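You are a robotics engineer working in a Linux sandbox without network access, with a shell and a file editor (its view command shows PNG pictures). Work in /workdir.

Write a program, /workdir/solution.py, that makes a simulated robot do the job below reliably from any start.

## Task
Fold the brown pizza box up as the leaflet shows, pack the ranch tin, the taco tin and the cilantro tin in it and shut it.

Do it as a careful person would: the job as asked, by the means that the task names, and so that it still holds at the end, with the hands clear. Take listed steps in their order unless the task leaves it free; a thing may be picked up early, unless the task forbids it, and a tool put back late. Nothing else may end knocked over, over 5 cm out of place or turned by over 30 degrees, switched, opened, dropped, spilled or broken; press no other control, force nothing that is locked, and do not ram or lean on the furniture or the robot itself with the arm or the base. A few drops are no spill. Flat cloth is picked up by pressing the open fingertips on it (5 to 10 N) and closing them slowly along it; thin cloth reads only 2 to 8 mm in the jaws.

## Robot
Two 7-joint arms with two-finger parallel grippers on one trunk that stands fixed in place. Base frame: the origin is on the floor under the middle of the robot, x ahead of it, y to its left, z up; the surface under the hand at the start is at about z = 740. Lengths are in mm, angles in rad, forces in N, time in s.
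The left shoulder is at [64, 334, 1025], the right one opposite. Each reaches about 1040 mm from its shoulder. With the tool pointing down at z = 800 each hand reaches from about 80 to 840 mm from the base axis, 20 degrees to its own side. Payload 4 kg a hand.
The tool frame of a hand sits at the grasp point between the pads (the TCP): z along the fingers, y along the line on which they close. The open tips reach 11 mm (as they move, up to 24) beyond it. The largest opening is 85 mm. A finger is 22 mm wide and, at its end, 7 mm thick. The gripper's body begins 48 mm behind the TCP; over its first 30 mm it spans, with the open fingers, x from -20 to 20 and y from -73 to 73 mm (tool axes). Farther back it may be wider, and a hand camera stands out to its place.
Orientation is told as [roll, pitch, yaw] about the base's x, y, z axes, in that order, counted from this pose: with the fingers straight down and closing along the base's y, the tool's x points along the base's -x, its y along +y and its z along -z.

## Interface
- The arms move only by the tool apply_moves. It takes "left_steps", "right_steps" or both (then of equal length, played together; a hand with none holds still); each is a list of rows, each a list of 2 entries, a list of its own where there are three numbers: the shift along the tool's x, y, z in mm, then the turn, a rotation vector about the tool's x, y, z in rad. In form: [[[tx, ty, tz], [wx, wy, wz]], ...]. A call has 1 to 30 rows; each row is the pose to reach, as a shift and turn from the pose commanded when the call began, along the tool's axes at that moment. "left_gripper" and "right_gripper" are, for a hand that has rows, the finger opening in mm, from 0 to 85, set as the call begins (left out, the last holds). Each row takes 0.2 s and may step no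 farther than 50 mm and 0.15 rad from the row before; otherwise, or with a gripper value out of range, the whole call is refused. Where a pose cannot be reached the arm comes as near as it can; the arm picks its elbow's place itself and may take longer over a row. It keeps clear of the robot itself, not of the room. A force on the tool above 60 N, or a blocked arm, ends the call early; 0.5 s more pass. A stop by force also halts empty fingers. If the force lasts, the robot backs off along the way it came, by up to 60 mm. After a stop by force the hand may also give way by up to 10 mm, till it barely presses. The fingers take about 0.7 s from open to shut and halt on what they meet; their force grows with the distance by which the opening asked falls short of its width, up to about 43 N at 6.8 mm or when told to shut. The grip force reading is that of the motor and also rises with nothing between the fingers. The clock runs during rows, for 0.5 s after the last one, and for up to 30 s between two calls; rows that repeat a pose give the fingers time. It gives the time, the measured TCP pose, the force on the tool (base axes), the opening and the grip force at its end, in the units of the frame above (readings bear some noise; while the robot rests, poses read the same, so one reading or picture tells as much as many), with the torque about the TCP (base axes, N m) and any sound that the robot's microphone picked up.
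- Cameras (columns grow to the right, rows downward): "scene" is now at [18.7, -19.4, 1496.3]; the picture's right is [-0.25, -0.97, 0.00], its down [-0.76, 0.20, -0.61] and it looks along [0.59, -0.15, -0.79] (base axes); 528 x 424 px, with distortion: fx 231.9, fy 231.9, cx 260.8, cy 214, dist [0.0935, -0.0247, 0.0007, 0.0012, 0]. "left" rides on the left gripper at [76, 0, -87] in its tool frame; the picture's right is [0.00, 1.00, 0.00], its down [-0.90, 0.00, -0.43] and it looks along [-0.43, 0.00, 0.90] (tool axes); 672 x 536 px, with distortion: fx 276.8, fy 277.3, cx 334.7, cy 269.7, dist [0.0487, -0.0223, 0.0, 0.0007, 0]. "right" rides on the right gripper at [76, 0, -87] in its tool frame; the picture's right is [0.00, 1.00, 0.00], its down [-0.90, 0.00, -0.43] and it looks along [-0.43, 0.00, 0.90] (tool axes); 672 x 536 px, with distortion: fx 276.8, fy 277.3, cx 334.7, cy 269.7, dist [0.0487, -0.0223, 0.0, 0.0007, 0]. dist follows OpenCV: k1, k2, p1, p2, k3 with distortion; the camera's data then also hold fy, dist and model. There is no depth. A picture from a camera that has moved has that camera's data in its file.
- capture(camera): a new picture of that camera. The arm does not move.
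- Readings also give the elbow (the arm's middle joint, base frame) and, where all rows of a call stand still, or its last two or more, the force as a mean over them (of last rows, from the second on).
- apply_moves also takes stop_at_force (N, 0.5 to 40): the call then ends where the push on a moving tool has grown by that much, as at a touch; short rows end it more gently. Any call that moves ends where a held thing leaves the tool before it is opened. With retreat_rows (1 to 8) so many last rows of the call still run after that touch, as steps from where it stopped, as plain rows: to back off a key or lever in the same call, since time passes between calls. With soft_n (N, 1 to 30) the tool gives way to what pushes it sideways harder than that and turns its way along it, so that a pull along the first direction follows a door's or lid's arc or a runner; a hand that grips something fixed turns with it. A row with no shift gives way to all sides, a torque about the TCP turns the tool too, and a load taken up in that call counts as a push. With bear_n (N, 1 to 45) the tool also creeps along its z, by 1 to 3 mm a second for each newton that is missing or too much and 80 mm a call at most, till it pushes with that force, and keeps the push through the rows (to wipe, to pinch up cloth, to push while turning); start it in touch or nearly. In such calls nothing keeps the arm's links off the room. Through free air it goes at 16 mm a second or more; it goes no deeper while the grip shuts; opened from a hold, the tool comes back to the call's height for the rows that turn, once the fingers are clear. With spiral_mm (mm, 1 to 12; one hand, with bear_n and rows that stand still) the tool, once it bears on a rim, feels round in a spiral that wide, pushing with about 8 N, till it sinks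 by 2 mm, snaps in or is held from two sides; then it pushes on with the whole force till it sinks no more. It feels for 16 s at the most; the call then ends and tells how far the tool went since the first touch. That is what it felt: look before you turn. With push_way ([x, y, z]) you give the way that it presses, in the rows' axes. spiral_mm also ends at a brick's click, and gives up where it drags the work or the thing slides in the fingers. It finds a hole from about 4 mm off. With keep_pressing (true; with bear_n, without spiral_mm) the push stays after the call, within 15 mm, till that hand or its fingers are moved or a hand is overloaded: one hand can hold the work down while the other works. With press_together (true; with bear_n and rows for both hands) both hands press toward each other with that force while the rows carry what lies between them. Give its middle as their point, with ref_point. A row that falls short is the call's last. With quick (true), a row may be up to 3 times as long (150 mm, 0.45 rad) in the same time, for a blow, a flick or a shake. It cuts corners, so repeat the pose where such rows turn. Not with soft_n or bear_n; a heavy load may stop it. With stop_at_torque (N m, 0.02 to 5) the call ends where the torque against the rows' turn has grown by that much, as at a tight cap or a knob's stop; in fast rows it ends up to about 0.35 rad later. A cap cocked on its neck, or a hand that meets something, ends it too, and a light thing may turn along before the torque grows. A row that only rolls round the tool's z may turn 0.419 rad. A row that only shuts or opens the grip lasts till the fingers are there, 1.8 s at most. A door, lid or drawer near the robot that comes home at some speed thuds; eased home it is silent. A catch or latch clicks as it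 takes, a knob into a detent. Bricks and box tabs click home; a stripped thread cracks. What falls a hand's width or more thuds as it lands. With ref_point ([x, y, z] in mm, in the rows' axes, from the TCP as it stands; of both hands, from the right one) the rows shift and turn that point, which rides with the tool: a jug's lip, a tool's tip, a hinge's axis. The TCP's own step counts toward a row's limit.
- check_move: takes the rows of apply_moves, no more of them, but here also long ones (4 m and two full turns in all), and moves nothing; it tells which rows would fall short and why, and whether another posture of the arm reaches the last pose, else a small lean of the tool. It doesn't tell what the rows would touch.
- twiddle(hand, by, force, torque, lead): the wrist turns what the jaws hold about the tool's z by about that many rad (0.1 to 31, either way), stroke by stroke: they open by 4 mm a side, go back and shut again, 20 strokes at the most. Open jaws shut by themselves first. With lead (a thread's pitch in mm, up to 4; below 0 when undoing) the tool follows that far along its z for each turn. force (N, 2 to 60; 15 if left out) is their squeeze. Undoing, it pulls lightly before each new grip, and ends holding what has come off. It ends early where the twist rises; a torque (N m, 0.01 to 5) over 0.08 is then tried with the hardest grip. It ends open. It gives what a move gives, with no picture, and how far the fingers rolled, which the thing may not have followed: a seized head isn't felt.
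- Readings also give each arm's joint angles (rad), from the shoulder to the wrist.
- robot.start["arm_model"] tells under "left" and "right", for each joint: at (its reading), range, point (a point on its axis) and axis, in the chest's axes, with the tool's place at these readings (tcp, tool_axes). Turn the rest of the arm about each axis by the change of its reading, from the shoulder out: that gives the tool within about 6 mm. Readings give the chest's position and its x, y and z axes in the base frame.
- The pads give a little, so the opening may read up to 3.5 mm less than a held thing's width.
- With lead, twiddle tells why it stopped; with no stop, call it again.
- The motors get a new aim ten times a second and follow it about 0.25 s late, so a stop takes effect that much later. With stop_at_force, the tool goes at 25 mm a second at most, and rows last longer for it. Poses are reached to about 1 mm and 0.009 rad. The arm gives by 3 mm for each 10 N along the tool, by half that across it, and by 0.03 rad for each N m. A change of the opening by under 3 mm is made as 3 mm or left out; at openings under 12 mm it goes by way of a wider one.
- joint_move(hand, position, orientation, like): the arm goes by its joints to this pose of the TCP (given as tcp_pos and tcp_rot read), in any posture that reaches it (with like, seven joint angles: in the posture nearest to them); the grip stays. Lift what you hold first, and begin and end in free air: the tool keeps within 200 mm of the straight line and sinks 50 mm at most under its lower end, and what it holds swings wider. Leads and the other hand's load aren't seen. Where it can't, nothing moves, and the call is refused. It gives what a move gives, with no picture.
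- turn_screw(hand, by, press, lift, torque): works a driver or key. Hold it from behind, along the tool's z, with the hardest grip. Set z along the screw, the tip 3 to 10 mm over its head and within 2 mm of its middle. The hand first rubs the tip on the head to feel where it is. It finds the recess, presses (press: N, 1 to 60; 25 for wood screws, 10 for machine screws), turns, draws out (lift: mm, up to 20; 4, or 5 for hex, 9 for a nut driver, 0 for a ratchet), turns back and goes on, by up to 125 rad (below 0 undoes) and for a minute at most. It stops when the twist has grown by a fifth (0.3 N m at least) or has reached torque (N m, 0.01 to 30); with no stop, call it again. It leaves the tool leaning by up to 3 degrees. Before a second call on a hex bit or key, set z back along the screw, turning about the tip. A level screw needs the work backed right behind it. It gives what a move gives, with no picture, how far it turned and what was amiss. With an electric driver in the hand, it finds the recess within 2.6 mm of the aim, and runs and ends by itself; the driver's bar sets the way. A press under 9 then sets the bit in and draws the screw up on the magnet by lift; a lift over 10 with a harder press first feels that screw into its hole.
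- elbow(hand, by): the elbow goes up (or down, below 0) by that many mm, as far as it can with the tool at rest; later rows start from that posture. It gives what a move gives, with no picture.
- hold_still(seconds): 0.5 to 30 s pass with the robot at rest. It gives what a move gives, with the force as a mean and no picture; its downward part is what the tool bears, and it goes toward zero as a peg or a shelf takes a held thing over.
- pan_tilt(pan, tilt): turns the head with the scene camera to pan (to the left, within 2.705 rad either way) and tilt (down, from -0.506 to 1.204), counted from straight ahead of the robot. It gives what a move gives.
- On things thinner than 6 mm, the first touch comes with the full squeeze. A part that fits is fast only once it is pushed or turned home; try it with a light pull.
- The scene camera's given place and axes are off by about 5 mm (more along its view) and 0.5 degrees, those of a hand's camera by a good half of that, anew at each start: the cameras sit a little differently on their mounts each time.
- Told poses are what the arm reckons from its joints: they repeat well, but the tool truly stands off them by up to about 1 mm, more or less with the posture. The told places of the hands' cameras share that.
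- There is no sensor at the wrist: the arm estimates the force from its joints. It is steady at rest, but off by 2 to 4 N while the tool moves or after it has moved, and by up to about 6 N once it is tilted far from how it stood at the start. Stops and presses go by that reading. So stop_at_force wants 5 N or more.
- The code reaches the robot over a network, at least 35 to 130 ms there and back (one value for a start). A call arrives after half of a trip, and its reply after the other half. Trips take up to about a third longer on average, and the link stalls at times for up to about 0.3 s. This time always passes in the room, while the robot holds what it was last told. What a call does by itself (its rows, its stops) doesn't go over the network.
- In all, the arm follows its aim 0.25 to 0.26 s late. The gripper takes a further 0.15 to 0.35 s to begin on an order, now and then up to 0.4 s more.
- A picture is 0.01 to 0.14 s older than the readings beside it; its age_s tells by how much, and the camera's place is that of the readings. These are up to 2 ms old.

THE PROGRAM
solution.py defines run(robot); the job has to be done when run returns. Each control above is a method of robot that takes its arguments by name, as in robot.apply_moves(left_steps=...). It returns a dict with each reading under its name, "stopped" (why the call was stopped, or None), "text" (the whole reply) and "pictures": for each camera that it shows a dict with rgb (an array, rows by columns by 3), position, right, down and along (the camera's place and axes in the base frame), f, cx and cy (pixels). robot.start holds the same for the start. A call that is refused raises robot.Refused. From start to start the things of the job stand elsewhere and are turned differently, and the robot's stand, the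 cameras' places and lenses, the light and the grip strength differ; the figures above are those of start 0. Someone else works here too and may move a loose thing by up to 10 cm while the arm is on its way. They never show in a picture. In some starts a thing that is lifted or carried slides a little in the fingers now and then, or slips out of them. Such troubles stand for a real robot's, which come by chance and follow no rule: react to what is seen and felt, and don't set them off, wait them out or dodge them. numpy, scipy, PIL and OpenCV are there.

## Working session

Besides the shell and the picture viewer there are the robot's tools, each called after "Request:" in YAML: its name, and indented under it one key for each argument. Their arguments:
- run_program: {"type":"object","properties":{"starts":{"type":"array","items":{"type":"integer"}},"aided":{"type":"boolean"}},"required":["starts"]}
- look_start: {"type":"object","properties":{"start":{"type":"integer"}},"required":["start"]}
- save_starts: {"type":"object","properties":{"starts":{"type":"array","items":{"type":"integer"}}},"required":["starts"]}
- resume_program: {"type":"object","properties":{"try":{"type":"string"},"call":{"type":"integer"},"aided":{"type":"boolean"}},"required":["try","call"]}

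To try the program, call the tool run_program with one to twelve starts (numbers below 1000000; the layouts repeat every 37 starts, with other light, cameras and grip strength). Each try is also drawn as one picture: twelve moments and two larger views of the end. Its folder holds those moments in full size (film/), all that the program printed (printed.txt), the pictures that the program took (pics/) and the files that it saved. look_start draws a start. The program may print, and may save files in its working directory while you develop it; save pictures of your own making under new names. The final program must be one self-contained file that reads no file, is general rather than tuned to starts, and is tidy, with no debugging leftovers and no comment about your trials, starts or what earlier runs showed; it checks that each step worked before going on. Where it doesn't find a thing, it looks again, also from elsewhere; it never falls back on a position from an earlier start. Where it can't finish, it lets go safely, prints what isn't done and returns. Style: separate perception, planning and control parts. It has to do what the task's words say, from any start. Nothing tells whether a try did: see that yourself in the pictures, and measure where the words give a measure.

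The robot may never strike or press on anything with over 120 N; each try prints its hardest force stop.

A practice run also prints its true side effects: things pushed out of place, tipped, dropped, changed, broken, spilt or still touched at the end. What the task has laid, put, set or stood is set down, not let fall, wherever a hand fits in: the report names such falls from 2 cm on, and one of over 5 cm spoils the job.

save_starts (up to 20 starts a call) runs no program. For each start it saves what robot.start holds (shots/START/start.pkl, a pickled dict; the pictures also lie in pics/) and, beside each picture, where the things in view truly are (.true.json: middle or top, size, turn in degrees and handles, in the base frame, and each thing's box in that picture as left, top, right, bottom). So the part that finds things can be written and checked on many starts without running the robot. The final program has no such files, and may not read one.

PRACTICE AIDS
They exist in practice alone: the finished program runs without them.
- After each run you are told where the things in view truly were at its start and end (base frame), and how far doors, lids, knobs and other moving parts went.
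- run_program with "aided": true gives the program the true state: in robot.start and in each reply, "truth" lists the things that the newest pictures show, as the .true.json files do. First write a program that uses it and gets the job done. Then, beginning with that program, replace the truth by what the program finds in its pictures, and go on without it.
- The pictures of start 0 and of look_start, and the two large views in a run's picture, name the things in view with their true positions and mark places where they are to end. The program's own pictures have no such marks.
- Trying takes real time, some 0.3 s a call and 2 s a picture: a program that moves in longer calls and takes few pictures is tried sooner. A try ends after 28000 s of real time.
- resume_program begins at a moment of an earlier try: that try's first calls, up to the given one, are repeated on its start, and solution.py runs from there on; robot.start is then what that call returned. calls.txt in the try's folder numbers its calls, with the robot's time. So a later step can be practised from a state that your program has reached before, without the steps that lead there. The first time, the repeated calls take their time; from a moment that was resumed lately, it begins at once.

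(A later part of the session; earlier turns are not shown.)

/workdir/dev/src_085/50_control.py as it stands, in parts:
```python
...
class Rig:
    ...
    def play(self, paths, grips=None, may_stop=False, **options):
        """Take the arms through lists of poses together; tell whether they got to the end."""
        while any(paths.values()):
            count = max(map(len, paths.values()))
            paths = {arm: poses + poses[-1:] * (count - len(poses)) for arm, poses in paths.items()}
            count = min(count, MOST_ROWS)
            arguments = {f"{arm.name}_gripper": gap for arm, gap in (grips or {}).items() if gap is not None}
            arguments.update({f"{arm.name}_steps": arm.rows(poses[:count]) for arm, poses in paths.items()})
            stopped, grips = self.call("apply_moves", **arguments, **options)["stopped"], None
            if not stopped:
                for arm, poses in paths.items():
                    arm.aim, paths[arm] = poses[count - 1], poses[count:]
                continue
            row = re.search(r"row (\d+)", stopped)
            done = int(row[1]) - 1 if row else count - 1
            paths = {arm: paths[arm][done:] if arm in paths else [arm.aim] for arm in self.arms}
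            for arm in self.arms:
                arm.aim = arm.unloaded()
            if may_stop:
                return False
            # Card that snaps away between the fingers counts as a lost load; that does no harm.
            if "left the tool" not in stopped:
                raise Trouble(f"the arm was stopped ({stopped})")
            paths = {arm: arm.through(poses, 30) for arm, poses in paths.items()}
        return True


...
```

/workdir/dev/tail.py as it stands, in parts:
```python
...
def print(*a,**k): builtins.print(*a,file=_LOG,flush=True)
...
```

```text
truly, at the start (base frame, mm): brown pizza box middle [577.0, 16.0, 741.0], turned 7.0 degrees; ranch tin middle [456.0, -337.0, 758.0], turned -117.0 degrees; brown pizza box inside top [576.0, 18.0, 743.0], turned 7.0 degrees; taco tin middle [545.0, -355.0, 758.0], turned -110.0 degrees; cilantro tin middle [623.0, -403.0, 758.0], turned -103.0 degrees; brown pizza box back wall middle [562.0, 126.0, 741.0], turned to -0.0 degrees (shut 90.0, open 0.0); brown pizza box left back ear middle [447.0, 111.0, 741.0], turned to 0.0 degrees (shut 90.0, open 0.0); brown pizza box left side middle [461.0, 1.0, 741.0], turned to 0.0 degrees (shut 90.0, open 0.0); brown pizza box right back ear middle [677.0, 141.0, 741.0], turned to 0.0 degrees (shut 90.0, open 0.0); brown pizza box right side middle [692.0, 31.0, 741.0], turned to 0.0 degrees (shut 90.0, open 0.0); brown pizza box lid middle [549.0, 231.0, 741.0], turned to 0.0 degrees (shut 90.0, open 0.0); seasoning board middle [542.0, -362.0, 744.0], turned -112.0 degrees; brown pizza box front wall middle [591.0, -94.0, 741.0], turned to -0.0 degrees (shut 90.0, open 0.0); brown pizza box left lid wing middle [443.0, 221.0, 741.0], turned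 to 0.0 degrees (shut 90.0, open 0.0); brown pizza box left front ear middle [476.0, -110.0, 741.0], turned to -0.0 degrees (shut 90.0, open 0.0); brown pizza box wall top middle [594.0, -122.0, 741.0], turned to -0.0 degrees (shut 90.0, open 0.0)
truly, at the end (base frame, mm): brown pizza box middle [498.0, -75.0, 741.0], turned -1.0 degrees; brown pizza box wall top middle [497.0, -158.0, 791.0], turned to 89.7 degrees (shut 90.0, open 0.0); brown pizza box front wall middle [497.0, -161.0, 766.0], turned to 89.4 degrees (shut 90.0, open 0.0); brown pizza box inner wall middle [497.0, -154.0, 766.0], turned to 89.5 degrees (shut 90.0, open 0.0); brown pizza box lid flap middle [497.0, -150.0, 764.0], turned to 85.7 degrees (shut 90.0, open 0.0); brown pizza box lid middle [498.0, -68.0, 787.0], turned to 94.1 degrees (shut 90.0, open 0.0); brown pizza box left lid wing middle [413.0, -70.0, 768.0], turned to 95.7 degrees (shut 90.0, open 0.0); brown pizza box right lid wing middle [583.0, -71.0, 768.0], turned to 96.7 degrees (shut 90.0, open 0.0); brown pizza box left side middle [407.0, -74.0, 766.0], turned to 89.9 degrees (shut 90.0, open 0.0); brown pizza box right side middle [589.0, -75.0, 766.0], turned to 91.4 degrees (shut 90.0, open 0.0); brown pizza box back wall middle [499.0, 13.0, 766.0], turned to 88.1 degrees (shut 90.0, open 0.0); brown pizza box left back ear middle [435.0, 7.0, 766.0], turned to 94.4 degrees (shut 90.0, open 0.0); brown pizza box right back ear middle [562.0, 5.0, 765.0], turned to 95.6 degrees (shut 90.0, open 0.0); seasoning board middle [542.0, -362.0, 744.0], turned -112.0 degrees; pizza box leaflet middle [896.0, 96.0, 873.0], turned -82.0 degrees
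truly, parts that move: brown pizza box back wall turns from 90 (shut) to 0 (open) degrees: -0 at the start, -0.1 to 90.7 on the way, 88.1 at the end; brown pizza box left back ear turns from 90 (shut) to 0 (open) degrees: 0 at the start, -60.4 to 172 on the way, 94.4 at the end; brown pizza box left side turns from 90 (shut) to 0 (open) degrees: 0 at the start, 0 to 155.4 on the way, 89.9 at the end; brown pizza box right back ear turns from 90 (shut) to 0 (open) degrees: 0 at the start, -69 to 172 on the way, 95.6 at the end; brown pizza box right side turns from 90 (shut) to 0 (open) degrees: 0 at the start, 0 to 158.1 on the way, 91.4 at the end; brown pizza box lid turns from 90 (shut) to 0 (open) degrees: 0 at the start, -1.2 to 94.1 on the way, 94.1 at the end; brown pizza box front wall turns from 90 (shut) to 0 (open) degrees: -0 at the start, -0 to 90.7 on the way, 89.4 at the end; brown pizza box left lid wing turns from 90 (shut) to 0 (open) degrees: 0 at the start, 0 to 165.2 on the way, 95.7 at the end
The box is folded, packed and shut.

start 2010: the program ran to its end; ended at 590 s after 302 calls; force stops 0; side effects: none; picture: runs/086_start2010/film.png
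truly, at the start (base frame, mm): brown pizza box middle [658.0, -65.0, 741.0], turned 7.0 degrees; ranch tin middle [510.0, -308.0, 758.0], turned -120.0 degrees; brown pizza box inside top [658.0, -63.0, 743.0], turned 7.0 degrees; taco tin middle [598.0, -331.0, 758.0], turned -113.0 degrees; cilantro tin middle [673.0, -382.0, 758.0], turned -106.0 degrees; brown pizza box left back ear middle [529.0, 30.0, 741.0], turned to 0.0 degrees (shut 90.0, open 0.0); brown pizza box left lid wing middle [524.0, 140.0, 741.0], turned to 0.0 degrees (shut 90.0, open 0.0); seasoning board middle [595.0, -338.0, 744.0], turned -115.0 degrees; brown pizza box left side middle [543.0, -80.0, 741.0], turned to 0.0 degrees (shut 90.0, open 0.0); brown pizza box left front ear middle [558.0, -191.0, 741.0], turned to -0.0 degrees (shut 90.0, open 0.0); brown pizza box lid middle [630.0, 151.0, 741.0], turned to 0.0 degrees (shut 90.0, open 0.0); brown pizza box back wall middle [644.0, 46.0, 741.0], turned to -0.0 degrees (shut 90.0, open 0.0); brown pizza box lid flap middle [617.0, 251.0, 741.0], turned to 0.0 degrees (shut 90.0, open 0.0); brown pizza box inner wall middle [680.0, -230.0, 741.0], turned to 0.0 degrees (shut 90.0, open 0.0); brown pizza box wall top middle [676.0, -203.0, 741.0], turned to -0.0 degrees (shut 90.0, open 0.0); brown pizza box front wall middle [672.0, -175.0, 741.0], turned to -0.0 degrees (shut 90.0, open 0.0)
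truly, at the end (base frame, mm): brown pizza box middle [493.0, -77.0, 741.0], turned 0.0 degrees; brown pizza box wall top middle [493.0, -160.0, 791.0], turned to 89.2 degrees (shut 90.0, open 0.0); brown pizza box front wall middle [493.0, -164.0, 766.0], turned to 89.4 degrees (shut 90.0, open 0.0); brown pizza box inner wall middle [493.0, -156.0, 766.0], turned to 90.0 degrees (shut 90.0, open 0.0); brown pizza box lid flap middle [493.0, -152.0, 766.0], turned to 86.4 degrees (shut 90.0, open 0.0); brown pizza box lid middle [493.0, -70.0, 788.0], turned to 93.4 degrees (shut 90.0, open 0.0); brown pizza box left lid wing middle [408.0, -73.0, 769.0], turned to 96.1 degrees (shut 90.0, open 0.0); brown pizza box right lid wing middle [578.0, -73.0, 769.0], turned to 96.2 degrees (shut 90.0, open 0.0); brown pizza box left side middle [401.0, -76.0, 766.0], turned to 89.6 degrees (shut 90.0, open 0.0); brown pizza box right side middle [584.0, -77.0, 766.0], turned to 90.4 degrees (shut 90.0, open 0.0); brown pizza box back wall middle [493.0, 11.0, 766.0], turned to 88.1 degrees (shut 90.0, open 0.0); brown pizza box left back ear middle [429.0, 5.0, 766.0], turned to 94.2 degrees (shut 90.0, open 0.0); brown pizza box right back ear middle [557.0, 4.0, 766.0], turned to 94.8 degrees (shut 90.0, open 0.0); seasoning board middle [595.0, -338.0, 744.0], turned -115.0 degrees
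truly, parts that move: brown pizza box left back ear turns from 90 (shut) to 0 (open) degrees: 0 at the start, -59.1 to 172 on the way, 94.2 at the end; brown pizza box left lid wing turns from 90 (shut) to 0 (open) degrees: 0 at the start, -0.1 to 165.5 on the way, 96.1 at the end; brown pizza box left side turns from 90 (shut) to 0 (open) degrees: 0 at the start, 0 to 154.7 on the way, 89.6 at the end; brown pizza box left front ear turns from 90 (shut) to 0 (open) degrees: -0 at the start, -59.1 to 170.5 on the way, 89.6 at the end; brown pizza box lid turns from 90 (shut) to 0 (open) degrees: 0 at the start, -1.2 to 93.4 on the way, 93.4 at the end; brown pizza box back wall turns from 90 (shut) to 0 (open) degrees: -0 at the start, -0.2 to 90.7 on the way, 88.1 at the end; brown pizza box lid flap turns from 90 (shut) to 0 (open) degrees: 0 at the start, 0 to 112.4 on the way, 86.4 at the end; brown pizza box inner wall turns from 90 (shut) to 0 (open) degrees: 0 at the start, -1.2 to 109.3 on the way, 90 at the end
The box is folded, packed and shut.

start 2011: the program ran to its end; ended at 587 s after 302 calls; force stops 0; side effects: none; picture: runs/086_start2011/film.png
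truly, at the start (base frame, mm): brown pizza box middle [583.0, -158.0, 741.0], turned 23.0 degrees; ranch tin middle [431.0, -509.0, 758.0], turned -82.0 degrees; brown pizza box inside top [582.0, -156.0, 743.0], turned 23.0 degrees; taco tin middle [516.0, -474.0, 758.0], turned -75.0 degrees; cilantro tin middle [607.0, -470.0, 758.0], turned -68.0 degrees; brown pizza box back wall middle [540.0, -55.0, 741.0], turned to -0.0 degrees (shut 90.0, open 0.0); brown pizza box left back ear middle [433.0, -100.0, 741.0], turned to 0.0 degrees (shut 90.0, open 0.0); brown pizza box lid middle [499.0, 43.0, 741.0], turned to 0.0 degrees (shut 90.0, open 0.0); brown pizza box right back ear middle [647.0, -11.0, 741.0], turned to 0.0 degrees (shut 90.0, open 0.0); brown pizza box left side middle [475.0, -203.0, 741.0], turned to 0.0 degrees (shut 90.0, open 0.0); brown pizza box right side middle [690.0, -113.0, 741.0], turned to 0.0 degrees (shut 90.0, open 0.0); brown pizza box left lid wing middle [400.0, 5.0, 741.0], turned to 0.0 degrees (shut 90.0, open 0.0); brown pizza box right lid wing middle [595.0, 87.0, 741.0], turned to 0.0 degrees (shut 90.0, open 0.0); brown pizza box front wall middle [626.0, -260.0, 741.0], turned to -0.0 degrees (shut 90.0, open 0.0); brown pizza box left front ear middle [519.0, -306.0, 741.0], turned to -0.0 degrees (shut 90.0, open 0.0); brown pizza box wall top middle [636.0, -286.0, 741.0], turned to -0.0 degrees (shut 90.0, open 0.0)
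truly, at the end (base frame, mm): brown pizza box middle [494.0, -82.0, 741.0], turned -1.0 degrees; brown pizza box wall top middle [493.0, -166.0, 791.0], turned to 88.2 degrees (shut 90.0, open 0.0); brown pizza box front wall middle [493.0, -169.0, 766.0], turned to 89.4 degrees (shut 90.0, open 0.0); brown pizza box inner wall middle [493.0, -162.0, 767.0], turned to 90.9 degrees (shut 90.0, open 0.0); brown pizza box lid flap middle [493.0, -158.0, 765.0], turned to 85.9 degrees (shut 90.0, open 0.0); brown pizza box lid middle [494.0, -76.0, 788.0], turned to 93.9 degrees (shut 90.0, open 0.0); brown pizza box left lid wing middle [409.0, -77.0, 769.0], turned to 95.5 degrees (shut 90.0, open 0.0); brown pizza box right lid wing middle [579.0, -80.0, 769.0], turned to 96.0 degrees (shut 90.0, open 0.0); brown pizza box back wall middle [495.0, 5.0, 766.0], turned to 88.1 degrees (shut 90.0, open 0.0); brown pizza box left side middle [402.0, -81.0, 766.0], turned to 90.0 degrees (shut 90.0, open 0.0); brown pizza box right side middle [585.0, -84.0, 766.0], turned to 90.7 degrees (shut 90.0, open 0.0); brown pizza box left back ear middle [431.0, 0.0, 766.0], turned to 94.4 degrees (shut 90.0, open 0.0); brown pizza box right back ear middle [559.0, -2.0, 766.0], turned to 95.0 degrees (shut 90.0, open 0.0); seasoning board middle [518.0, -482.0, 744.0], turned -77.0 degrees; pizza box leaflet middle [894.0, -58.0, 873.0], turned -82.0 degrees
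truly, parts that move: brown pizza box back wall turns from 90 (shut) to 0 (open) degrees: -0 at the start, -0.2 to 90.7 on the way, 88.1 at the end; brown pizza box left back ear turns from 90 (shut) to 0 (open) degrees: 0 at the start, -59.4 to 172 on the way, 94.4 at the end; brown pizza box lid turns from 90 (shut) to 0 (open) degrees: 0 at the start, -1.4 to 93.9 on the way, 93.9 at the end; brown pizza box right back ear turns from 90 (shut) to 0 (open) degrees: 0 at the start, -64.8 to 172 on the way, 95 at the end; brown pizza box left side turns from 90 (shut) to 0 (open) degrees: 0 at the start, 0 to 154.9 on the way, 90 at the end; brown pizza box right side turns from 90 (shut) to 0 (open) degrees: 0 at the start, 0 to 156.7 on the way, 90.7 at the end; brown pizza box left lid wing turns from 90 (shut) to 0 (open) degrees: 0 at the start, 0 to 164.8 on the way, 95.5 at the end; brown pizza box right lid wing turns from 90 (shut) to 0 (open) degrees: 0 at the start, 0 to 165.3 on the way, 96 at the end
The box is folded, packed and shut.

start 2012: the program ran to its end; ended at 610 s after 320 calls; force stops 0; side effects: none; picture: runs/086_start2012/film.png
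truly, at the start (base frame, mm): brown pizza box middle [574.0, -42.0, 741.0], turned -26.0 degrees; ranch tin middle [633.0, -353.0, 758.0], turned -111.0 degrees; brown pizza box inside top [575.0, -41.0, 743.0], turned -26.0 degrees; taco tin middle [724.0, -362.0, 758.0], turned -104.0 degrees; cilantro tin middle [806.0, -402.0, 758.0], turned -97.0 degrees; brown pizza box left side middle [470.0, 9.0, 741.0], turned to 0.0 degrees (shut 90.0, open 0.0); brown pizza box left front ear middle [420.0, -92.0, 741.0], turned to -0.0 degrees (shut 90.0, open 0.0); brown pizza box inner wall middle [500.0, -192.0, 741.0], turned to 0.0 degrees (shut 90.0, open 0.0); brown pizza box left back ear middle [520.0, 108.0, 741.0], turned to 0.0 degrees (shut 90.0, open 0.0); brown pizza box wall top middle [512.0, -167.0, 741.0], turned to -0.0 degrees (shut 90.0, open 0.0); brown pizza box front wall middle [525.0, -142.0, 741.0], turned to -0.0 degrees (shut 90.0, open 0.0); seasoning board middle [721.0, -370.0, 744.0], turned -106.0 degrees; brown pizza box right front ear middle [628.0, -195.0, 741.0], turned to -0.0 degrees (shut 90.0, open 0.0); brown pizza box back wall middle [624.0, 57.0, 741.0], turned to -0.0 degrees (shut 90.0, open 0.0); brown pizza box left lid wing middle [577.0, 202.0, 741.0], turned to 0.0 degrees (shut 90.0, open 0.0); brown pizza box right side middle [678.0, -94.0, 741.0], turned to 0.0 degrees (shut 90.0, open 0.0)
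truly, at the end (base frame, mm): brown pizza box middle [496.0, -77.0, 741.0], turned -2.0 degrees; brown pizza box wall top middle [493.0, -160.0, 791.0], turned to 89.8 degrees (shut 90.0, open 0.0); brown pizza box front wall middle [493.0, -164.0, 766.0], turned to 89.4 degrees (shut 90.0, open 0.0); brown pizza box inner wall middle [494.0, -156.0, 766.0], turned to 89.4 degrees (shut 90.0, open 0.0); brown pizza box lid flap middle [494.0, -152.0, 764.0], turned to 85.5 degrees (shut 90.0, open 0.0); brown pizza box lid middle [496.0, -70.0, 787.0], turned to 94.3 degrees (shut 90.0, open 0.0); brown pizza box left lid wing middle [411.0, -70.0, 768.0], turned to 95.8 degrees (shut 90.0, open 0.0); brown pizza box right lid wing middle [581.0, -75.0, 768.0], turned to 95.7 degrees (shut 90.0, open 0.0); brown pizza box left side middle [404.0, -74.0, 766.0], turned to 89.7 degrees (shut 90.0, open 0.0); brown pizza box right side middle [587.0, -80.0, 766.0], turned to 91.3 degrees (shut 90.0, open 0.0); brown pizza box back wall middle [499.0, 11.0, 766.0], turned to 88.1 degrees (shut 90.0, open 0.0); brown pizza box left back ear middle [435.0, 7.0, 766.0], turned to 92.4 degrees (shut 90.0, open 0.0); brown pizza box right back ear middle [562.0, 2.0, 765.0], turned to 95.0 degrees (shut 90.0, open 0.0); seasoning board middle [721.0, -370.0, 744.0], turned -106.0 degrees
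truly, parts that move: brown pizza box left side turns from 90 (shut) to 0 (open) degrees: 0 at the start, 0 to 155.2 on the way, 89.7 at the end; brown pizza box left front ear turns from 90 (shut) to 0 (open) degrees: -0 at the start, -60.7 to 171.6 on the way, 89.6 at the end; brown pizza box inner wall turns from 90 (shut) to 0 (open) degrees: 0 at the start, 0 to 110.1 on the way, 89.4 at the end; brown pizza box left back ear turns from 90 (shut) to 0 (open) degrees: 0 at the start, -60.6 to 171.4 on the way, 92.4 at the end; brown pizza box wall top turns from 90 (shut) to 0 (open) degrees: -0 at the start, -0 to 98.2 on the way, 89.8 at the end; brown pizza box front wall turns from 90 (shut) to 0 (open) degrees: -0 at the start, -0 to 90.7 on the way, 89.4 at the end; brown pizza box right front ear turns from 90 (shut) to 0 (open) degrees: -0 at the start, -69.7 to 172 on the way, 89.6 at the end; brown pizza box back wall turns from 90 (shut) to 0 (open) degrees: -0 at the start, -0.2 to 90.7 on the way, 88.1 at the end
The box is folded, packed and shut.
```

View /workdir/runs/086_start2006/film.png

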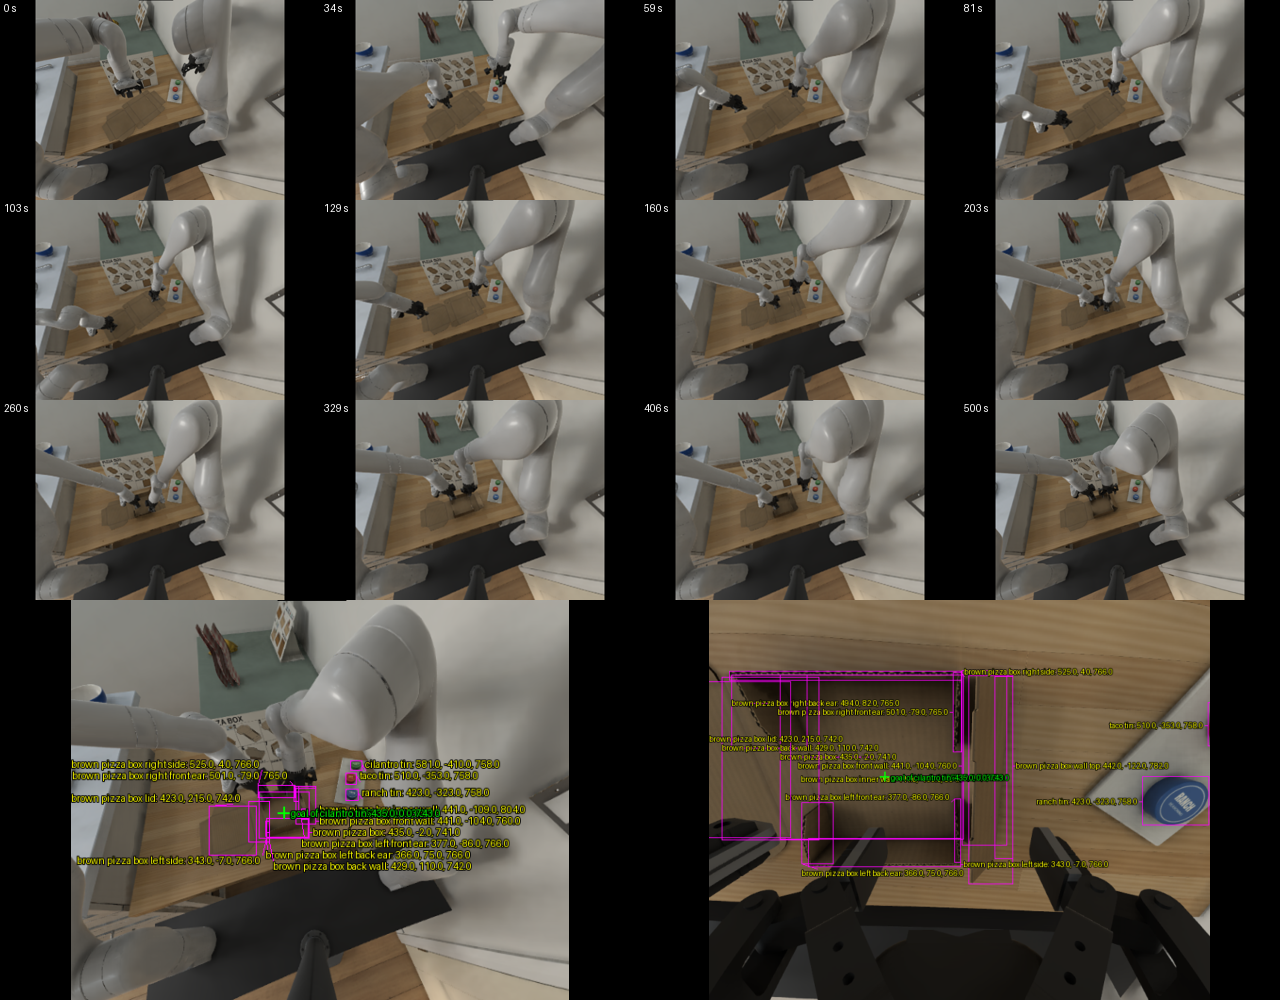

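```bash
cd /workdir; ls dev/x_*; cat L S2; ./build dev 0 6
```

```text
dev/x_shut.py
dev/x_slip.py
dev/x_true.py
#!/bin/bash
d=$(ls -d /workdir/runs/* | tail -${1:-1} | head -1); echo $d; cat $d/log.txt 2>/dev/null || cat $d/*/log.txt
#!/bin/bash
# ./S2 run : short summary of each start of a run
for d in /workdir/runs/$1_start*; do echo "## ${d##*/} $(grep -c . $d/calls.txt) calls"; grep -h "Trouble\|Not done\|^END\|STOP\|Error\|meet\|short\|reach\|plan \|thud\|MISMEAS" $d/log.txt | grep -v "back wall=3.*MISM\|held thing left.*roll_front\|roll_front.*held thing left\|touch_down.*changed by" | cut -c1-${W:-190}; grep -o "ELB-[0-9]*" $d/log.txt | sort | tail -1; done
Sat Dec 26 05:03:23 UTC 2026
```

Request:
run_program:
  starts: [2006]
  aided: true

```text
start 2006: the program ran to its end; ended at 385 s after 245 calls; force stops 0; side effects: none; picture: runs/087_start2006/film.png
truly, at the start (base frame, mm): brown pizza box middle [417.0, -14.0, 741.0], turned 23.0 degrees; ranch tin middle [423.0, -323.0, 758.0], turned -124.0 degrees; brown pizza box inside top [416.0, -12.0, 743.0], turned 23.0 degrees; taco tin middle [510.0, -353.0, 758.0], turned -117.0 degrees; cilantro tin middle [581.0, -410.0, 758.0], turned -110.0 degrees; seasoning board middle [506.0, -360.0, 744.0], turned -119.0 degrees; brown pizza box back wall middle [374.0, 89.0, 741.0], turned to -0.0 degrees (shut 90.0, open 0.0); brown pizza box left side middle [310.0, -59.0, 741.0], turned to 0.0 degrees (shut 90.0, open 0.0); brown pizza box left back ear middle [267.0, 43.0, 741.0], turned to 0.0 degrees (shut 90.0, open 0.0); brown pizza box right side middle [524.0, 31.0, 741.0], turned to 0.0 degrees (shut 90.0, open 0.0); brown pizza box right back ear middle [481.0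, 133.0, 741.0], turned to 0.0 degrees (shut 90.0, open 0.0); brown pizza box front wall middle [460.0, -116.0, 741.0], turned to -0.0 degrees (shut 90.0, open 0.0); brown pizza box lid middle [333.0, 186.0, 741.0], turned to 0.0 degrees (shut 90.0, open 0.0); brown pizza box left lid wing middle [234.0, 148.0, 741.0], turned to 0.0 degrees (shut 90.0, open 0.0); brown pizza box left front ear middle [354.0, -162.0, 741.0], turned to -0.0 degrees (shut 90.0, open 0.0); brown pizza box wall top middle [471.0, -142.0, 741.0], turned to -0.0 degrees (shut 90.0, open 0.0)
truly, at the end (base frame, mm): brown pizza box middle [446.0, -75.0, 742.0], turned 0.0 degrees; ranch tin middle [423.0, -323.0, 758.0], turned -124.0 degrees; brown pizza box inside top [446.0, -74.0, 743.0], turned 0.0 degrees; taco tin middle [510.0, -353.0, 758.0], turned -117.0 degrees; cilantro tin middle [581.0, -410.0, 758.0], turned -110.0 degrees; brown pizza box wall top middle [446.0, -159.0, 791.0], turned to 75.4 degrees (shut 90.0, open 0.0); brown pizza box inner wall middle [446.0, -155.0, 768.0], turned to 103.5 degrees (shut 90.0, open 0.0); brown pizza box front wall middle [446.0, -162.0, 766.0], turned to 89.6 degrees (shut 90.0, open 0.0); brown pizza box left side middle [354.0, -75.0, 766.0], turned to 90.3 degrees (shut 90.0, open 0.0); brown pizza box lid flap middle [446.0, 243.0, 742.0], turned to 0.2 degrees (shut 90.0, open 0.0); brown pizza box right side middle [537.0, -75.0, 766.0], turned to 91.4 degrees (shut 90.0, open 0.0); brown pizza box lid middle [446.0, 142.0, 741.0], turned to 0.1 degrees (shut 90.0, open 0.0); brown pizza box left lid wing middle [340.0, 145.0, 742.0], turned to 0.2 degrees (shut 90.0, open 0.0); brown pizza box left back ear middle [382.0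, 5.0, 766.0], turned to 96.4 degrees (shut 90.0, open 0.0); brown pizza box right back ear middle [509.0, 5.0, 765.0], turned to 96.4 degrees (shut 90.0, open 0.0); brown pizza box right lid wing middle [552.0, 145.0, 742.0], turned to 0.2 degrees (shut 90.0, open 0.0)
truly, parts that move: brown pizza box back wall turns from 90 (shut) to 0 (open) degrees: -0 at the start, -0.2 to 0.4 on the way, -0 at the end; brown pizza box left side turns from 90 (shut) to 0 (open) degrees: 0 at the start, 0 to 155.4 on the way, 90.3 at the end; brown pizza box left back ear turns from 90 (shut) to 0 (open) degrees: 0 at the start, -60.4 to 172 on the way, 96.4 at the end; brown pizza box right side turns from 90 (shut) to 0 (open) degrees: 0 at the start, 0 to 158.1 on the way, 91.4 at the end; brown pizza box right back ear turns from 90 (shut) to 0 (open) degrees: 0 at the start, -68.8 to 172 on the way, 96.4 at the end; brown pizza box front wall turns from 90 (shut) to 0 (open) degrees: -0 at the start, -0 to 90.7 on the way, 89.6 at the end; brown pizza box lid turns from 90 (shut) to 0 (open) degrees: 0 at the start, -0.4 to 0.1 on the way, 0.1 at the end; brown pizza box left lid wing turns from 90 (shut) to 0 (open) degrees: 0 at the start, 0 to 0.2 on the way, 0.2 at the end
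```

```bash
cd /workdir && sed -n '/== 2 /,/== 3 /p' runs/087_start2006/log.txt | grep -v "^ *[0-9]* *[0-9.]* travel" | cut -c1-170 | head -70; sed -n '/== 6 /,$p' runs/087_start2006/log.txt | cut -c1-200; grep plan runs/087_start2006/log.txt; awk '$1>=185' runs/086_start2006/calls.txt | tr '\n' ';' | sed 's/apply_moves/m/g'
```

```text
== 2 laying the blank out call 20
23 0.0 look<look capture
    fit (415.8,-12.7,22.9) err(-1.7,0.7,-0.0) q0.62 s59
24 55.5 move_both<lay_out L[1.4 248.3 21.3] F[1 0 0] g0 eo78 R[-0. -102.1 9.9] F[1 -4 0] g0 eo49 left hand out of reach, approached as far as the arm can: row 4 (row 4: j
25 56.6 move_both<lay_out L[1.4 250. 20.2] F[0 0 1] g0 eo76 R[-2.2 -102.8 6. ] F[0 -2 -1] g0 eo48
26 58.4 move_both<lay_out L[164.5 204.3 16.2] F[1 -1 1] g0 eo72 R[-22. -94.9 6. ] F[0 -1 0] g0 eo49 box(414.5,-13.5,22.4)
27 59.7 move_both<lay_out L[166.5 202.9 115.8] F[1 0 -1] g0 eo59 R[-19.7 -95.3 104.7] F[-1 -1 -1] g0 eo65
33 0.0 look<look capture
    fit (444.6,-17.3,6.3) err(30.2,-3.8,-16.1) q0.22 s22
    fit (444.6,-17.3,6.3) err(30.2,-3.8,-16.1) q0.22 s22
    fit (413.0,-12.8,22.4) err(-1.3,0.7,-0.0) q0.65 s64
    fit (421.7,-33.4,22.2) err(7.3,-19.9,-0.2) q0.37 s38
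    fit (432.5,-58.0,22.6) err(18.1,-44.5,0.2) q0.43 s44
    fit (404.2,8.4,22.4) err(-10.1,22.0,-0.0) q0.36 s34
    fit (465.9,-137.5,24.0) err(51.5,-123.9,1.6) q0.35 s28
    fit (453.6,-110.8,23.7) err(39.2,-97.2,1.3) q0.39 s33
36 0.0 look<look capture
    fit (413.4,-12.8,22.3) err(-1.0,0.7,-0.1) q0.62 s59
    fit (413.4,-12.8,22.3) err(-1.0,0.7,-0.1) q0.62 s59
    fit (413.4,-12.8,22.3) err(-1.0,0.7,-0.1) q0.62 s59
    fit (421.9,-33.5,22.3) err(7.5,-20.0,-0.1) q0.40 s36
    fit (454.0,-110.5,23.1) err(39.6,-97.0,0.7) q0.38 s33
    fit (432.6,-58.7,22.6) err(18.2,-45.1,0.2) q0.45 s42
    fit (432.2,-58.6,22.4) err(17.8,-45.1,-0.0) q0.45 s43
    fit (459.6,-123.0,23.8) err(45.2,-109.4,1.4) q0.34 s27
37 70.8 move_both<lay_out L[0.5 249.2 21.6] F[0 0 1] g0 eo78 R[-0. -101.7 9.8] F[0 -2 -1] g0 left hand out of reach, approached as far as the arm can: row 4 (row 4: joint
38 71.9 move_both<lay_out L[1. 250.7 20.1] F[0 0 1] g0 eo77 R[-2.4 -102.2 5.8] F[1 -2 0] g0
39 73.7 move_both<lay_out L[163.5 206.1 15.8] F[1 -1 -1] g0 eo70 R[-18.2 -96.6 5.8] F[0 -1 -1] g0
40 75.0 move_both<lay_out L[165.8 203.2 115.3] F[1 0 -1] g0 eo62 R[-15.8 -96.3 105.3] F[0 -3 1] g0
45 0.0 look<look capture
    fit (443.8,-16.8,5.6) err(30.4,-2.9,-16.4) q0.21 s20
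    fit (443.8,-16.8,5.6) err(30.4,-2.9,-16.4) q0.21 s20
    fit (411.8,-13.1,22.2) err(-1.6,0.8,0.2) q0.65 s63
    fit (430.8,-58.6,22.3) err(17.4,-44.6,0.3) q0.43 s43
    fit (420.3,-33.7,21.9) err(6.9,-19.8,-0.1) q0.38 s38
    fit (451.9,-111.2,23.5) err(38.5,-97.2,1.5) q0.37 s32
    fit (430.9,-58.5,22.5) err(17.5,-44.6,0.5) q0.43 s43
    fit (454.8,3.7,21.2) err(41.4,17.6,-0.8) q0.43 s39
48 0.0 look<look capture
    fit (412.2,-13.0,22.1) err(-1.3,0.7,0.3) q0.62 s58
49 84.8 move_both<lay_out L[1.2 248. 21.8] F[1 -1 1] g0 eo80 R[0.4 -101.2 9.2] F[-1 -3 1] g0 left hand out of reach, approached as far as the arm can: row 4 (row 4: joint
50 85.9 move_both<lay_out L[1.5 249.1 20.2] F[0 -1 0] g0 eo79 R[-1.3 -101.3 5.9] F[1 -3 1] g0
51 87.6 move_both<lay_out L[164.3 206.6 16.3] F[0 -1 0] g0 eo58 R[-15.5 -97. 5.8] F[1 -2 1] g0
52 89.1 move_both<lay_out L[166.8 204.1 115.9] F[0 -1 0] g0 eo50 R[-12.4 -95.8 105. ] F[2 -1 -2] g0 eo37
57 0.0 look<look capture
    fit (436.4,-5.2,3.4) err(25.0,9.2,-18.4) q0.15 s14
    fit (436.4,-5.2,3.4) err(25.0,9.2,-18.4) q0.15 s14
    fit (410.4,-13.7,21.7) err(-1.1,0.7,-0.1) q0.63 s63
    fit (418.7,-34.3,21.6) err(7.2,-19.9,-0.2) q0.37 s37
    fit (401.7,7.8,21.8) err(-9.8,22.2,-0.0) q0.35 s34
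    fit (450.0,-111.9,23.2) err(38.5,-97.5,1.4) q0.35 s31
    fit (461.5,-138.7,23.3) err(50.1,-124.3,1.5) q0.35 s28
    fit (428.7,-59.3,21.5) err(17.2,-44.9,-0.3) q0.43 s43
60 0.0 look<look capture
    fit (410.7,-13.5,21.6) err(-0.8,0.7,-0.1) q0.61 s58
    fit (410.7,-13.5,21.6) err(-0.8,0.7,-0.1) q0.61 s58
    fit (410.7,-13.5,21.6) err(-0.8,0.7,-0.1) q0.61 s58
    fit (424.7,-48.5,21.6) err(13.3,-34.2,-0.2) q0.39 s37
    fit (450.3,-111.6,22.3) err(38.9,-97.4,0.5) q0.38 s33
    fit (443.0,-93.4,22.3) err(31.5,-79.2,0.5) q0.34 s29
    fit (429.4,-59.4,21.9) err(17.9,-45.1,0.2) q0.45 s43
    fit (452.8,-124.6,19.5) err(41.4,-110.3,-2.3) q0.34 s26
61 98.6 move_both<lay_out L[1.4 248.4 20.7] F[-1 0 0] g0 eo82 R[-0.4 -101. 9. ] F[0 -1 0] g0 left hand out of reach, approached as far as the arm can: row 4 (row 4: joint
62 99.7 move_both<lay_out L[0.8 249.1 19.4] F[0 -1 0] g0 eo82 R[-3. -102.1 6. ] F[0 -2 1] g0
63 101.6 move_both<lay_out L[163.8 206.3 16. ] F[-1 1 0] g0 eo42 R[-13.5 -97.5 5.9] F[-1 -3 1] g0 box(410.5,-14.1,21.6)
64 102.9 move_both<lay_out L[165.8 205.1 115.2] F[0 -1 1] g0 R[-10. -97.1 104.6] F[1 -2 0] g0 eo40
69 0.0 look<look capture
    fit (436.2,-9.2,5.5) err(25.6,4.9,-16.1) q0.17 s16
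    fit (436.2,-9.2,5.5) err(25.6,4.9,-16.1) q0.17 s16
    fit (408.7,-13.5,21.5) err(-1.8,0.6,-0.0) q0.64 s64
== 6 rolling the front wall call 221
222 337.4 rise<roll_front R[5.8 -49.5 129.6] F[-1 -2 0] g0 eo35
223 339.5 swing<roll_front joint_move R[0.9 -200. 130.1] F[1 -2 -2] g0 eo105 q[0.9 0.5 0.8 2. -0.5 0.9 -1.4]
224 342.3 __init__<roll_front L[-0.3 28.2 4.8] F[6 -6 38] g0 eo125
225 343.0 brace<__init__ L[-0.2 28.2 4.7] F[2 -3 34] g0 eo128
226 343.8 brace<roll_front L[-0.2 28.2 4.6] F[5 2 32] g0 eo127
227 345.9 raise_edge<roll_front R[-0.7 -201.6 0.4] F[2 -5 3] g0 eo104
228 347.9 push_along<raise_edge R[-0.7 -201.4 0.3] F[1 -12 2] g0 eo106
229 352.0 push_along<raise_edge R[-0.6 -185.1 47. ] F[1 -8 2] g0 eo111 fw=10 top=22 in=14
230 354.5 raise_edge<roll_front R[1. -211.8 10.8] F[1 0 1] g0 eo103 fw=0 top=4 in=-1
231 360.2 roll_front R[-0.6 -175.9 66.6] F[2 -1 0] g0 eo95 fw=43 top=8 in=1 box(436.7,-6.1,1.5)
232 360.9 brace<roll_front L[-0.9 32.8 4.8] F[2 6 36] g0 eo123
233 365.2 travel<roll_front R[-0.6 -190.4 62. ] F[1 -1 0] g50
234 368.4 roll_front R[0.2 -81.6 66.2] F[0 -4 4] g51 eo-66 ELB-351 fw=91 top=29 in=13
235 369.7 roll_front R[0.1 -65.3 34.5] F[0 -1 5] g52 top=96
236 371.1 roll_front R[0.2 -67. 29.4] F[0 -1 5] g44 eo36 Nfe=93 top=99 in=27
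237 372.4 roll_front R[-0.1 -71. 21. ] F[1 -2 3] g34 eo46 Ffe=93 in=45
238 373.8 roll_front R[0. -71.6 8.2] F[1 3 7] g28 eo42 in=58
239 375.8 roll_front R[0.4 -81. 9.2] F[-2 -5 6] g10 eo46 Nfe=90 Ffe=90 top=71 in=109
240 376.9 roll_front R[0.3 -81. 9.2] F[2 4 3] g9 eo43
241 378.5 release<roll_front L[0.5 28.3 89.8] F[0 0 0] g0 eo135 box(438.3,-10.1,0.5)
242 380.0 travel<roll_front L[0.5 228.6 133. ] F[2 0 1] g0 eo165
243 381.4 travel<roll_front elbow L[0.2 228.8 132.5] F[0 0 -1] g0 eo109 q[-0.5 0.5 -0.8 2. -3. -0.8 1.3]
244 383.0 roll_front R[7.3 -147.7 9. ] F[0 2 3] g9 eo39 box(445.9,-73.9,0.3)
245 385.3 roll_front R[0.4 -84. 100. ] F[0 -1 -3] g60 eo42 top=75 in=104
The box is folded, packed and shut.
END Ns=90 Fs=91 Nfe=90 Ffe=90 Nbe=96 Fbe=96 fw=90 top=75 in=104 bw=-0 lid=0 Nw=0 Fw=0 flap=0
    plan blank(416.4,-12.3,22.9) edge 212.52290562245423 clear +204 -> (440.4,-8.8,0.0) (440.4,-75.0,0.0)
185 296.1 s m;186 298.2 s m;187 300.1 s m;188 304.3 s m;189 306.0 s m;190 311.6 s m;191 312.3 s m;192 315.9 s m;193 319.0 s m;194 320.3 s m;195 321.7 s m;196 323.0 s m;197 324.4 s m;198 326.3 s m;199 327.8 s m;200 329.2 s m;201 330.3 s m;202 331.8 s elbow;203 335.6 s m;204 336.8 s elbow;205 336.8 s capture;206 338.6 s joint_move;207 341.2 s m;208 342.1 s m;209 342.9 s m;210 345.0 s m;211 347.0 s m;212 347.9 s m;213 349.1 s m;214 354.6 s m;215 355.4 s m;216 358.9 s m;217 362.1 s m;218 363.4 s m;219 364.8 s m;220 366.1 s m;221 367.9 s m;222 369.9 s m;223 371.8 s m;224 373.8 s m;225 375.7 s m;226 377.7 s m;227 379.6 s m;228 381.6 s m;229 383.5 s m;230 385.4 s m;231 388.6 s m;232 389.9 s m;233 391.3 s m;234 392.2 s m;235 393.4 s m;236 394.9 s elbow;237 398.6 s m;238 399.8 s elbow;239 399.9 s capture;240 401.7 s joint_move;241 404.4 s m;242 405.1 s m;243 405.9 s m;244 410.1 s m;245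 413.2 s m;246 415.2 s m;247 416.9 s m;248 418.8 s m;249 420.1 s m;250 421.4 s m;251 423.4 s m;252 425.3 s m;253 427.4 s m;254 429.3 s m;255 431.3 s m;256 433.2 s m;257 435.1 s m;258 437.1 s m;259 439.1 s m;260 442.0 s m;261 444.1 s m;262 445.5 s m;263 447.2 s m;264 448.3 s m;265 449.7 s elbow;266 453.5 s m;267 455.1 s elbow;268 455.1 s capture;269 456.8 s joint_move;270 459.5 s m;271 460.3 s m;272 461.0 s m;273 465.2 s m;274 468.3 s m;275 469.9 s m;276 471.4 s m;277 472.7 s m;278 474.1 s m;279 475.9 s m;280 477.9 s m;281 479.8 s m;282 481.8 s m;283 483.7 s m;284 485.6 s m;285 487.6 s m;286 489.6 s m;287 491.5 s m;288 493.5 s m;289 496.6 s m;290 498.1 s m;291 499.4 s m;292 500.4 s m;
```

```bash
cd /workdir && sed -n 170,186p runs/086_start2006/calls.txt | tr '\n' ';'; ls runs/086_start2006/pics | grep png | tr '\n' ' '; cat dev/load.py; cat runs/087_start2006/state_6_*.json | cut -c1-1800; grep -h -A1 "push_along<raise_edge.*fw=" runs/08[1-4]*/log.txt | grep "raise_edge<roll" | head -5
```

```text
170 262.0 s apply_moves;171 266.8 s apply_moves;172 269.1 s apply_moves;173 276.2 s apply_moves;174 278.3 s apply_moves;175 283.1 s apply_moves;176 284.6 s apply_moves;177 285.8 s apply_moves;178 287.2 s elbow;179 288.4 s apply_moves;180 288.4 s capture;181 289.9 s apply_moves;182 291.8 s joint_move;183 294.6 s apply_moves;184 295.3 s apply_moves;185 296.1 s apply_moves;186 298.2 s apply_moves;000_left.png 000_right.png 000_scene.png 009_left.png 011_left.png 015_left.png 019_right.png 021_right.png 025_right.png 029_right.png 041_right.png 045_right.png 056_right.png 060_right.png 072_right.png 077_right.png 087_right.png 092_right.png 101_right.png 106_right.png 115_right.png 124_right.png 133_right.png 135_right.png 156_right.png 174_right.png 179_left.png 194_left.png 196_right.png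 213_right.png 241_right.png 278_right.png 310_right.png import json,glob,cv2,numpy as np,time,pickle
def src(*pre):
    g={}
    exec(compile(''.join(open(f).read() for f in sorted(glob.glob('/workdir/src/*.py')) if not pre or f.split('/')[-1][0] in pre),'src','exec'),g); return g
def data(p):
    c=json.load(open(p+'.json')); c['rgb']=cv2.imread(p+'.png')[:,:,::-1]; return c
POSES=json.load(open('/workdir/dev/poses.json'))
np.set_printoptions(suppress=True,precision=2,linewidth=200)
def draw(pic,marks,frame,M=None):
    im=np.clip(np.array(pic.data['rgb'])*1.5,0,255).astype(np.uint8)[:,:,::-1].copy()
    a=frame.world(marks.centre-marks.span*.3); b=frame.world(marks.centre+marks.span*.3)
    ua,va=pic.project(a); ub,vb=pic.project(b); st=M.strength()[0] if M else None
    for i in range(len(a)):
        if M and not M.seen[i]: continue
        if min(ua[i],ub[i])<-50: continue
        col=(0,int(255*min(1,st[i]*1.5)),int(255*(1-min(1,st[i]*1.5)))) if M else (255,0,0)
        cv2.line(im,(int(ua[i]*16),int(va[i]*16)),(int(ub[i]*16),int(vb[i]*16)),col,1,cv2.LINE_AA,4)
    return im
KEY=lambda n:n.replace('far','right').replace('near','left').replace('wing','lid wing').replace('flap','lid flap')
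def looks(run):
    """(picture path, call number, fit record) for each capture of a run"""
    caps=[int(l.split()[0]) for l in open(run+'/calls.txt') if 'capture' in l]
    pics=[p[:-4] for p in sorted(glob.glob(run+'/pics/*.png')) if not p.split('/')[-1].startswith('000')]
    recs={}
    for l in open(run+'/fits.jsonl'):
        r=json.loads(l); recs.setdefault(r['n'],r)
    return [(p,n,recs[n]) for p,n in zip(pics[::-1],caps[::-1]) if n in recs][::-1]
def true_angles(g,r): return {n:r['true'][KEY(n)] for n in g['PANELS'] if KEY(n) in r['true']}
{"attempt": 0, "frame": ["F", 432.3032404346181, -10.370514885459626, 0.3501999448668028], "tray_frame": ["F", 440.443104950608, -8.798612146042672, 0.0], "lid_frame": ["F", 440.443104950608, -75.0, 0.0], "angles": {"far side": 88.0, "far front ear": 87.0, "far back ear": 99.0, "near side": 93.0, "near front ear": 91.0, "near back ear": 96.0}, "tins": {"ranch": [[417.2529640777038, -323.7986121460427, 748.0], 0.9617606176688541], "taco": [[503.087184771918, -353.5083007240035, 748.0], 0.8981814859513965], "cilantro": [[573.0382372547188, -410.27035936892736, 748.0], 0.9405113530342174]}, "first_seen": {"ranch": [417.2529640777038, -323.7986121460427, 748.0], "taco": [503.087184771918, -353.5083007240035, 748.0], "cilantro": [573.0382372547188, -410.27035936892736, 748.0]}, "packed": {}, "edge": 212.52290562245423, "wall_y": -476.27035936892736, "grip_tilt": null, "arms": {"left": [[435.5450990417692, 134.9518841781731, 896.151568304009], [[-0.015831235539404697, 0.9998656798286212, 0.004241966777953335], [0.9657960829668035, 0.016389701060402845, -0.25878428048304963], [-0.2588190451015438, 1.153776163068858e-16, -0.9659258262893301]], [1.365329715293369, 2.00246968879522, -4.445895596924411, 0.0006436942958857927, -0.003194487057432686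, -0.0007003686749110558], [-0.19054501215616793, -0.19319493293762283, -0.22656666119893387]], "right": [[438.8433380173847, -66.25959267775674, 856.151568304009], [[0.01583123553940492, -0.9998656798286212, -0.004241966777953335], [-0.9657960829668035, -0.016389701060403057, 0.25878428048304963], [-0.2588190451015438, 5.791596298621855e-17, -0.9659258262893301]], [0.4394921760079482, 4.249425788337374, -0.739811236794166, -0.005546852790926109, 0.002052589459589584, 0.0003174347975452862], [-0.17212157408396334, -0.17790336132049592, -0
113 229.4 raise_edge<roll_front R[0.8 -214.8 9.8] F[2 2 0] g0 eo122 fw=0 top=14 in=-1
120 225.0 raise_edge<roll_front R[-0.1 -214.6 9.4] F[-1 -2 1] g0 eo113 fw=0 top=5 in=-1
113 221.8 raise_edge<roll_front R[-0.3 -213. 9.5] F[0 0 1] g0 eo119 fw=-0 top=12 in=0
126 255.2 raise_edge<roll_front R[0.4 -213.7 9.5] F[1 1 1] g0 eo117 fw=-0 top=8 in=-1
122 234.1 raise_edge<roll_front R[-0.9 -214.4 9.4] F[-2 -1 0] g0 eo117 fw=-0 top=10 in=-1
```

```bash
cd /workdir && cat > dev/peek.py <<'E'
def run(robot):
    r=robot.start
    for k in ('time_s','left_tcp_pos','left_ft_force','right_tcp_pos','right_tcp_rot','right_ft_force','right_finger_gap'): print(k,r.get(k))
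    r=robot.capture(camera='right')
    t=r.get('truth') or []
    if isinstance(t,dict): t=t['things']
    print(' '.join(f"{x['name'][16:]}={x.get('now',x.get('centre'))}" for x in t if 'box' in x['name']))
E
cp dev/peek.py solution.py
```

```text
(no output)
```

Request:
resume_program:
  try: "086_start2006"
  call: 188
  aided: true

```text
start 2006: the program ran to its end; ended at 304 s after 1 calls; force stops 0; side effects: kit box is still touched; kit box inner is still touched; picture: runs/088_start2006/film.png
truly, at the start (base frame, mm): brown pizza box middle [417.0, -14.0, 741.0], turned 23.0 degrees; ranch tin middle [423.0, -323.0, 758.0], turned -124.0 degrees; brown pizza box inside top [416.0, -12.0, 743.0], turned 23.0 degrees; taco tin middle [510.0, -353.0, 758.0], turned -117.0 degrees; cilantro tin middle [581.0, -410.0, 758.0], turned -110.0 degrees; seasoning board middle [506.0, -360.0, 744.0], turned -119.0 degrees; brown pizza box back wall middle [374.0, 89.0, 741.0], turned to -0.0 degrees (shut 90.0, open 0.0); brown pizza box left side middle [310.0, -59.0, 741.0], turned to 0.0 degrees (shut 90.0, open 0.0); brown pizza box left back ear middle [267.0, 43.0, 741.0], turned to 0.0 degrees (shut 90.0, open 0.0); brown pizza box right side middle [524.0, 31.0, 741.0], turned to 0.0 degrees (shut 90.0, open 0.0); brown pizza box right back ear middle [481.0, 133.0, 741.0], turned to 0.0 degrees (shut 90.0, open 0.0); brown pizza box front wall middle [460.0, -116.0, 741.0], turned to -0.0 degrees (shut 90.0, open 0.0); brown pizza box lid middle [333.0, 186.0, 741.0], turned to 0.0 degrees (shut 90.0, open 0.0); brown pizza box left lid wing middle [234.0, 148.0, 741.0], turned to 0.0 degrees (shut 90.0, open 0.0);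 brown pizza box left front ear middle [354.0, -162.0, 741.0], turned to -0.0 degrees (shut 90.0, open 0.0); brown pizza box wall top middle [471.0, -142.0, 741.0], turned to -0.0 degrees (shut 90.0, open 0.0)
truly, at the end (base frame, mm): brown pizza box middle [436.0, -11.0, 741.0], turned 1.0 degrees; ranch tin middle [423.0, -323.0, 758.0], turned -124.0 degrees; brown pizza box inside top [436.0, -10.0, 743.0], turned 1.0 degrees; taco tin middle [510.0, -353.0, 758.0], turned -117.0 degrees; cilantro tin middle [581.0, -410.0, 758.0], turned -110.0 degrees; brown pizza box inner wall middle [439.0, -169.0, 772.0], turned to 14.2 degrees (shut 90.0, open 0.0); brown pizza box wall top middle [439.0, -149.0, 753.0], turned to 20.2 degrees (shut 90.0, open 0.0); brown pizza box left back ear middle [369.0, 67.0, 766.0], turned to 96.2 degrees (shut 90.0, open 0.0); brown pizza box right back ear middle [497.0, 70.0, 765.0], turned to 96.6 degrees (shut 90.0, open 0.0); brown pizza box back wall middle [433.0, 100.0, 741.0], turned to 0.2 degrees (shut 90.0, open 0.0); brown pizza box left side middle [344.0, -14.0, 766.0], turned to 89.6 degrees (shut 90.0, open 0.0); brown pizza box front wall middle [438.0, -122.0, 746.0], turned to 11.6 degrees (shut 90.0, open 0.0); brown pizza box right side middle [526.0, -9.0, 766.0], turned to 91.8 degrees (shut 90.0, open 0.0); brown pizza box left front ear middle [375.0, -94.0, 766.0], turned to 94.8 degrees (shut 90.0, open 0.0); brown pizza box right front ear middle [499.0, -90.0, 765.0], turned to 96.4 degrees (shut 90.0, open 0.0); brown pizza box lid middle [431.0, 206.0, 742.0], turned to -0.2 degrees (shut 90.0, open 0.0)
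truly, parts that move: brown pizza box back wall turns from 90 (shut) to 0 (open) degrees: -0 at the start, -0.1 to 0.3 on the way, 0.2 at the end; brown pizza box left side turns from 90 (shut) to 0 (open) degrees: 0 at the start, 0 to 155 on the way, 89.6 at the end; brown pizza box left back ear turns from 90 (shut) to 0 (open) degrees: 0 at the start, -59 to 172 on the way, 96.2 at the end; brown pizza box right side turns from 90 (shut) to 0 (open) degrees: 0 at the start, 0 to 158.1 on the way, 91.8 at the end; brown pizza box right back ear turns from 90 (shut) to 0 (open) degrees: 0 at the start, -68.9 to 172 on the way, 96.6 at the end; brown pizza box front wall turns from 90 (shut) to 0 (open) degrees: -0 at the start, -0 to 11.6 on the way, 11.6 at the end; brown pizza box lid turns from 90 (shut) to 0 (open) degrees: 0 at the start, -0.3 to 0.1 on the way, -0.2 at the end; brown pizza box left lid wing turns from 90 (shut) to 0 (open) degrees: 0 at the start, 0 to 0.3 on the way, 0.2 at the end
time_s 304.3
left_tcp_pos [433.2, 25.8, 768.0]
left_ft_force [3.1, 2.7, 32.8]
right_tcp_pos [438.6, -196.6, 811.7]
right_tcp_rot [0.002, -0.028, 1.591]
right_ft_force [1.9, -8.5, 3.1]
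right_finger_gap 0.0
=[436.0, -11.0, 741.0] inside=None inner wall=14.2 wall top=20.2 left back ear=96.2 right back ear=96.6 back wall=0.2 left side=89.6 front wall=11.6 right side=91.8 left front ear=94.8 right front ear=96.4 lid=-0.2
```

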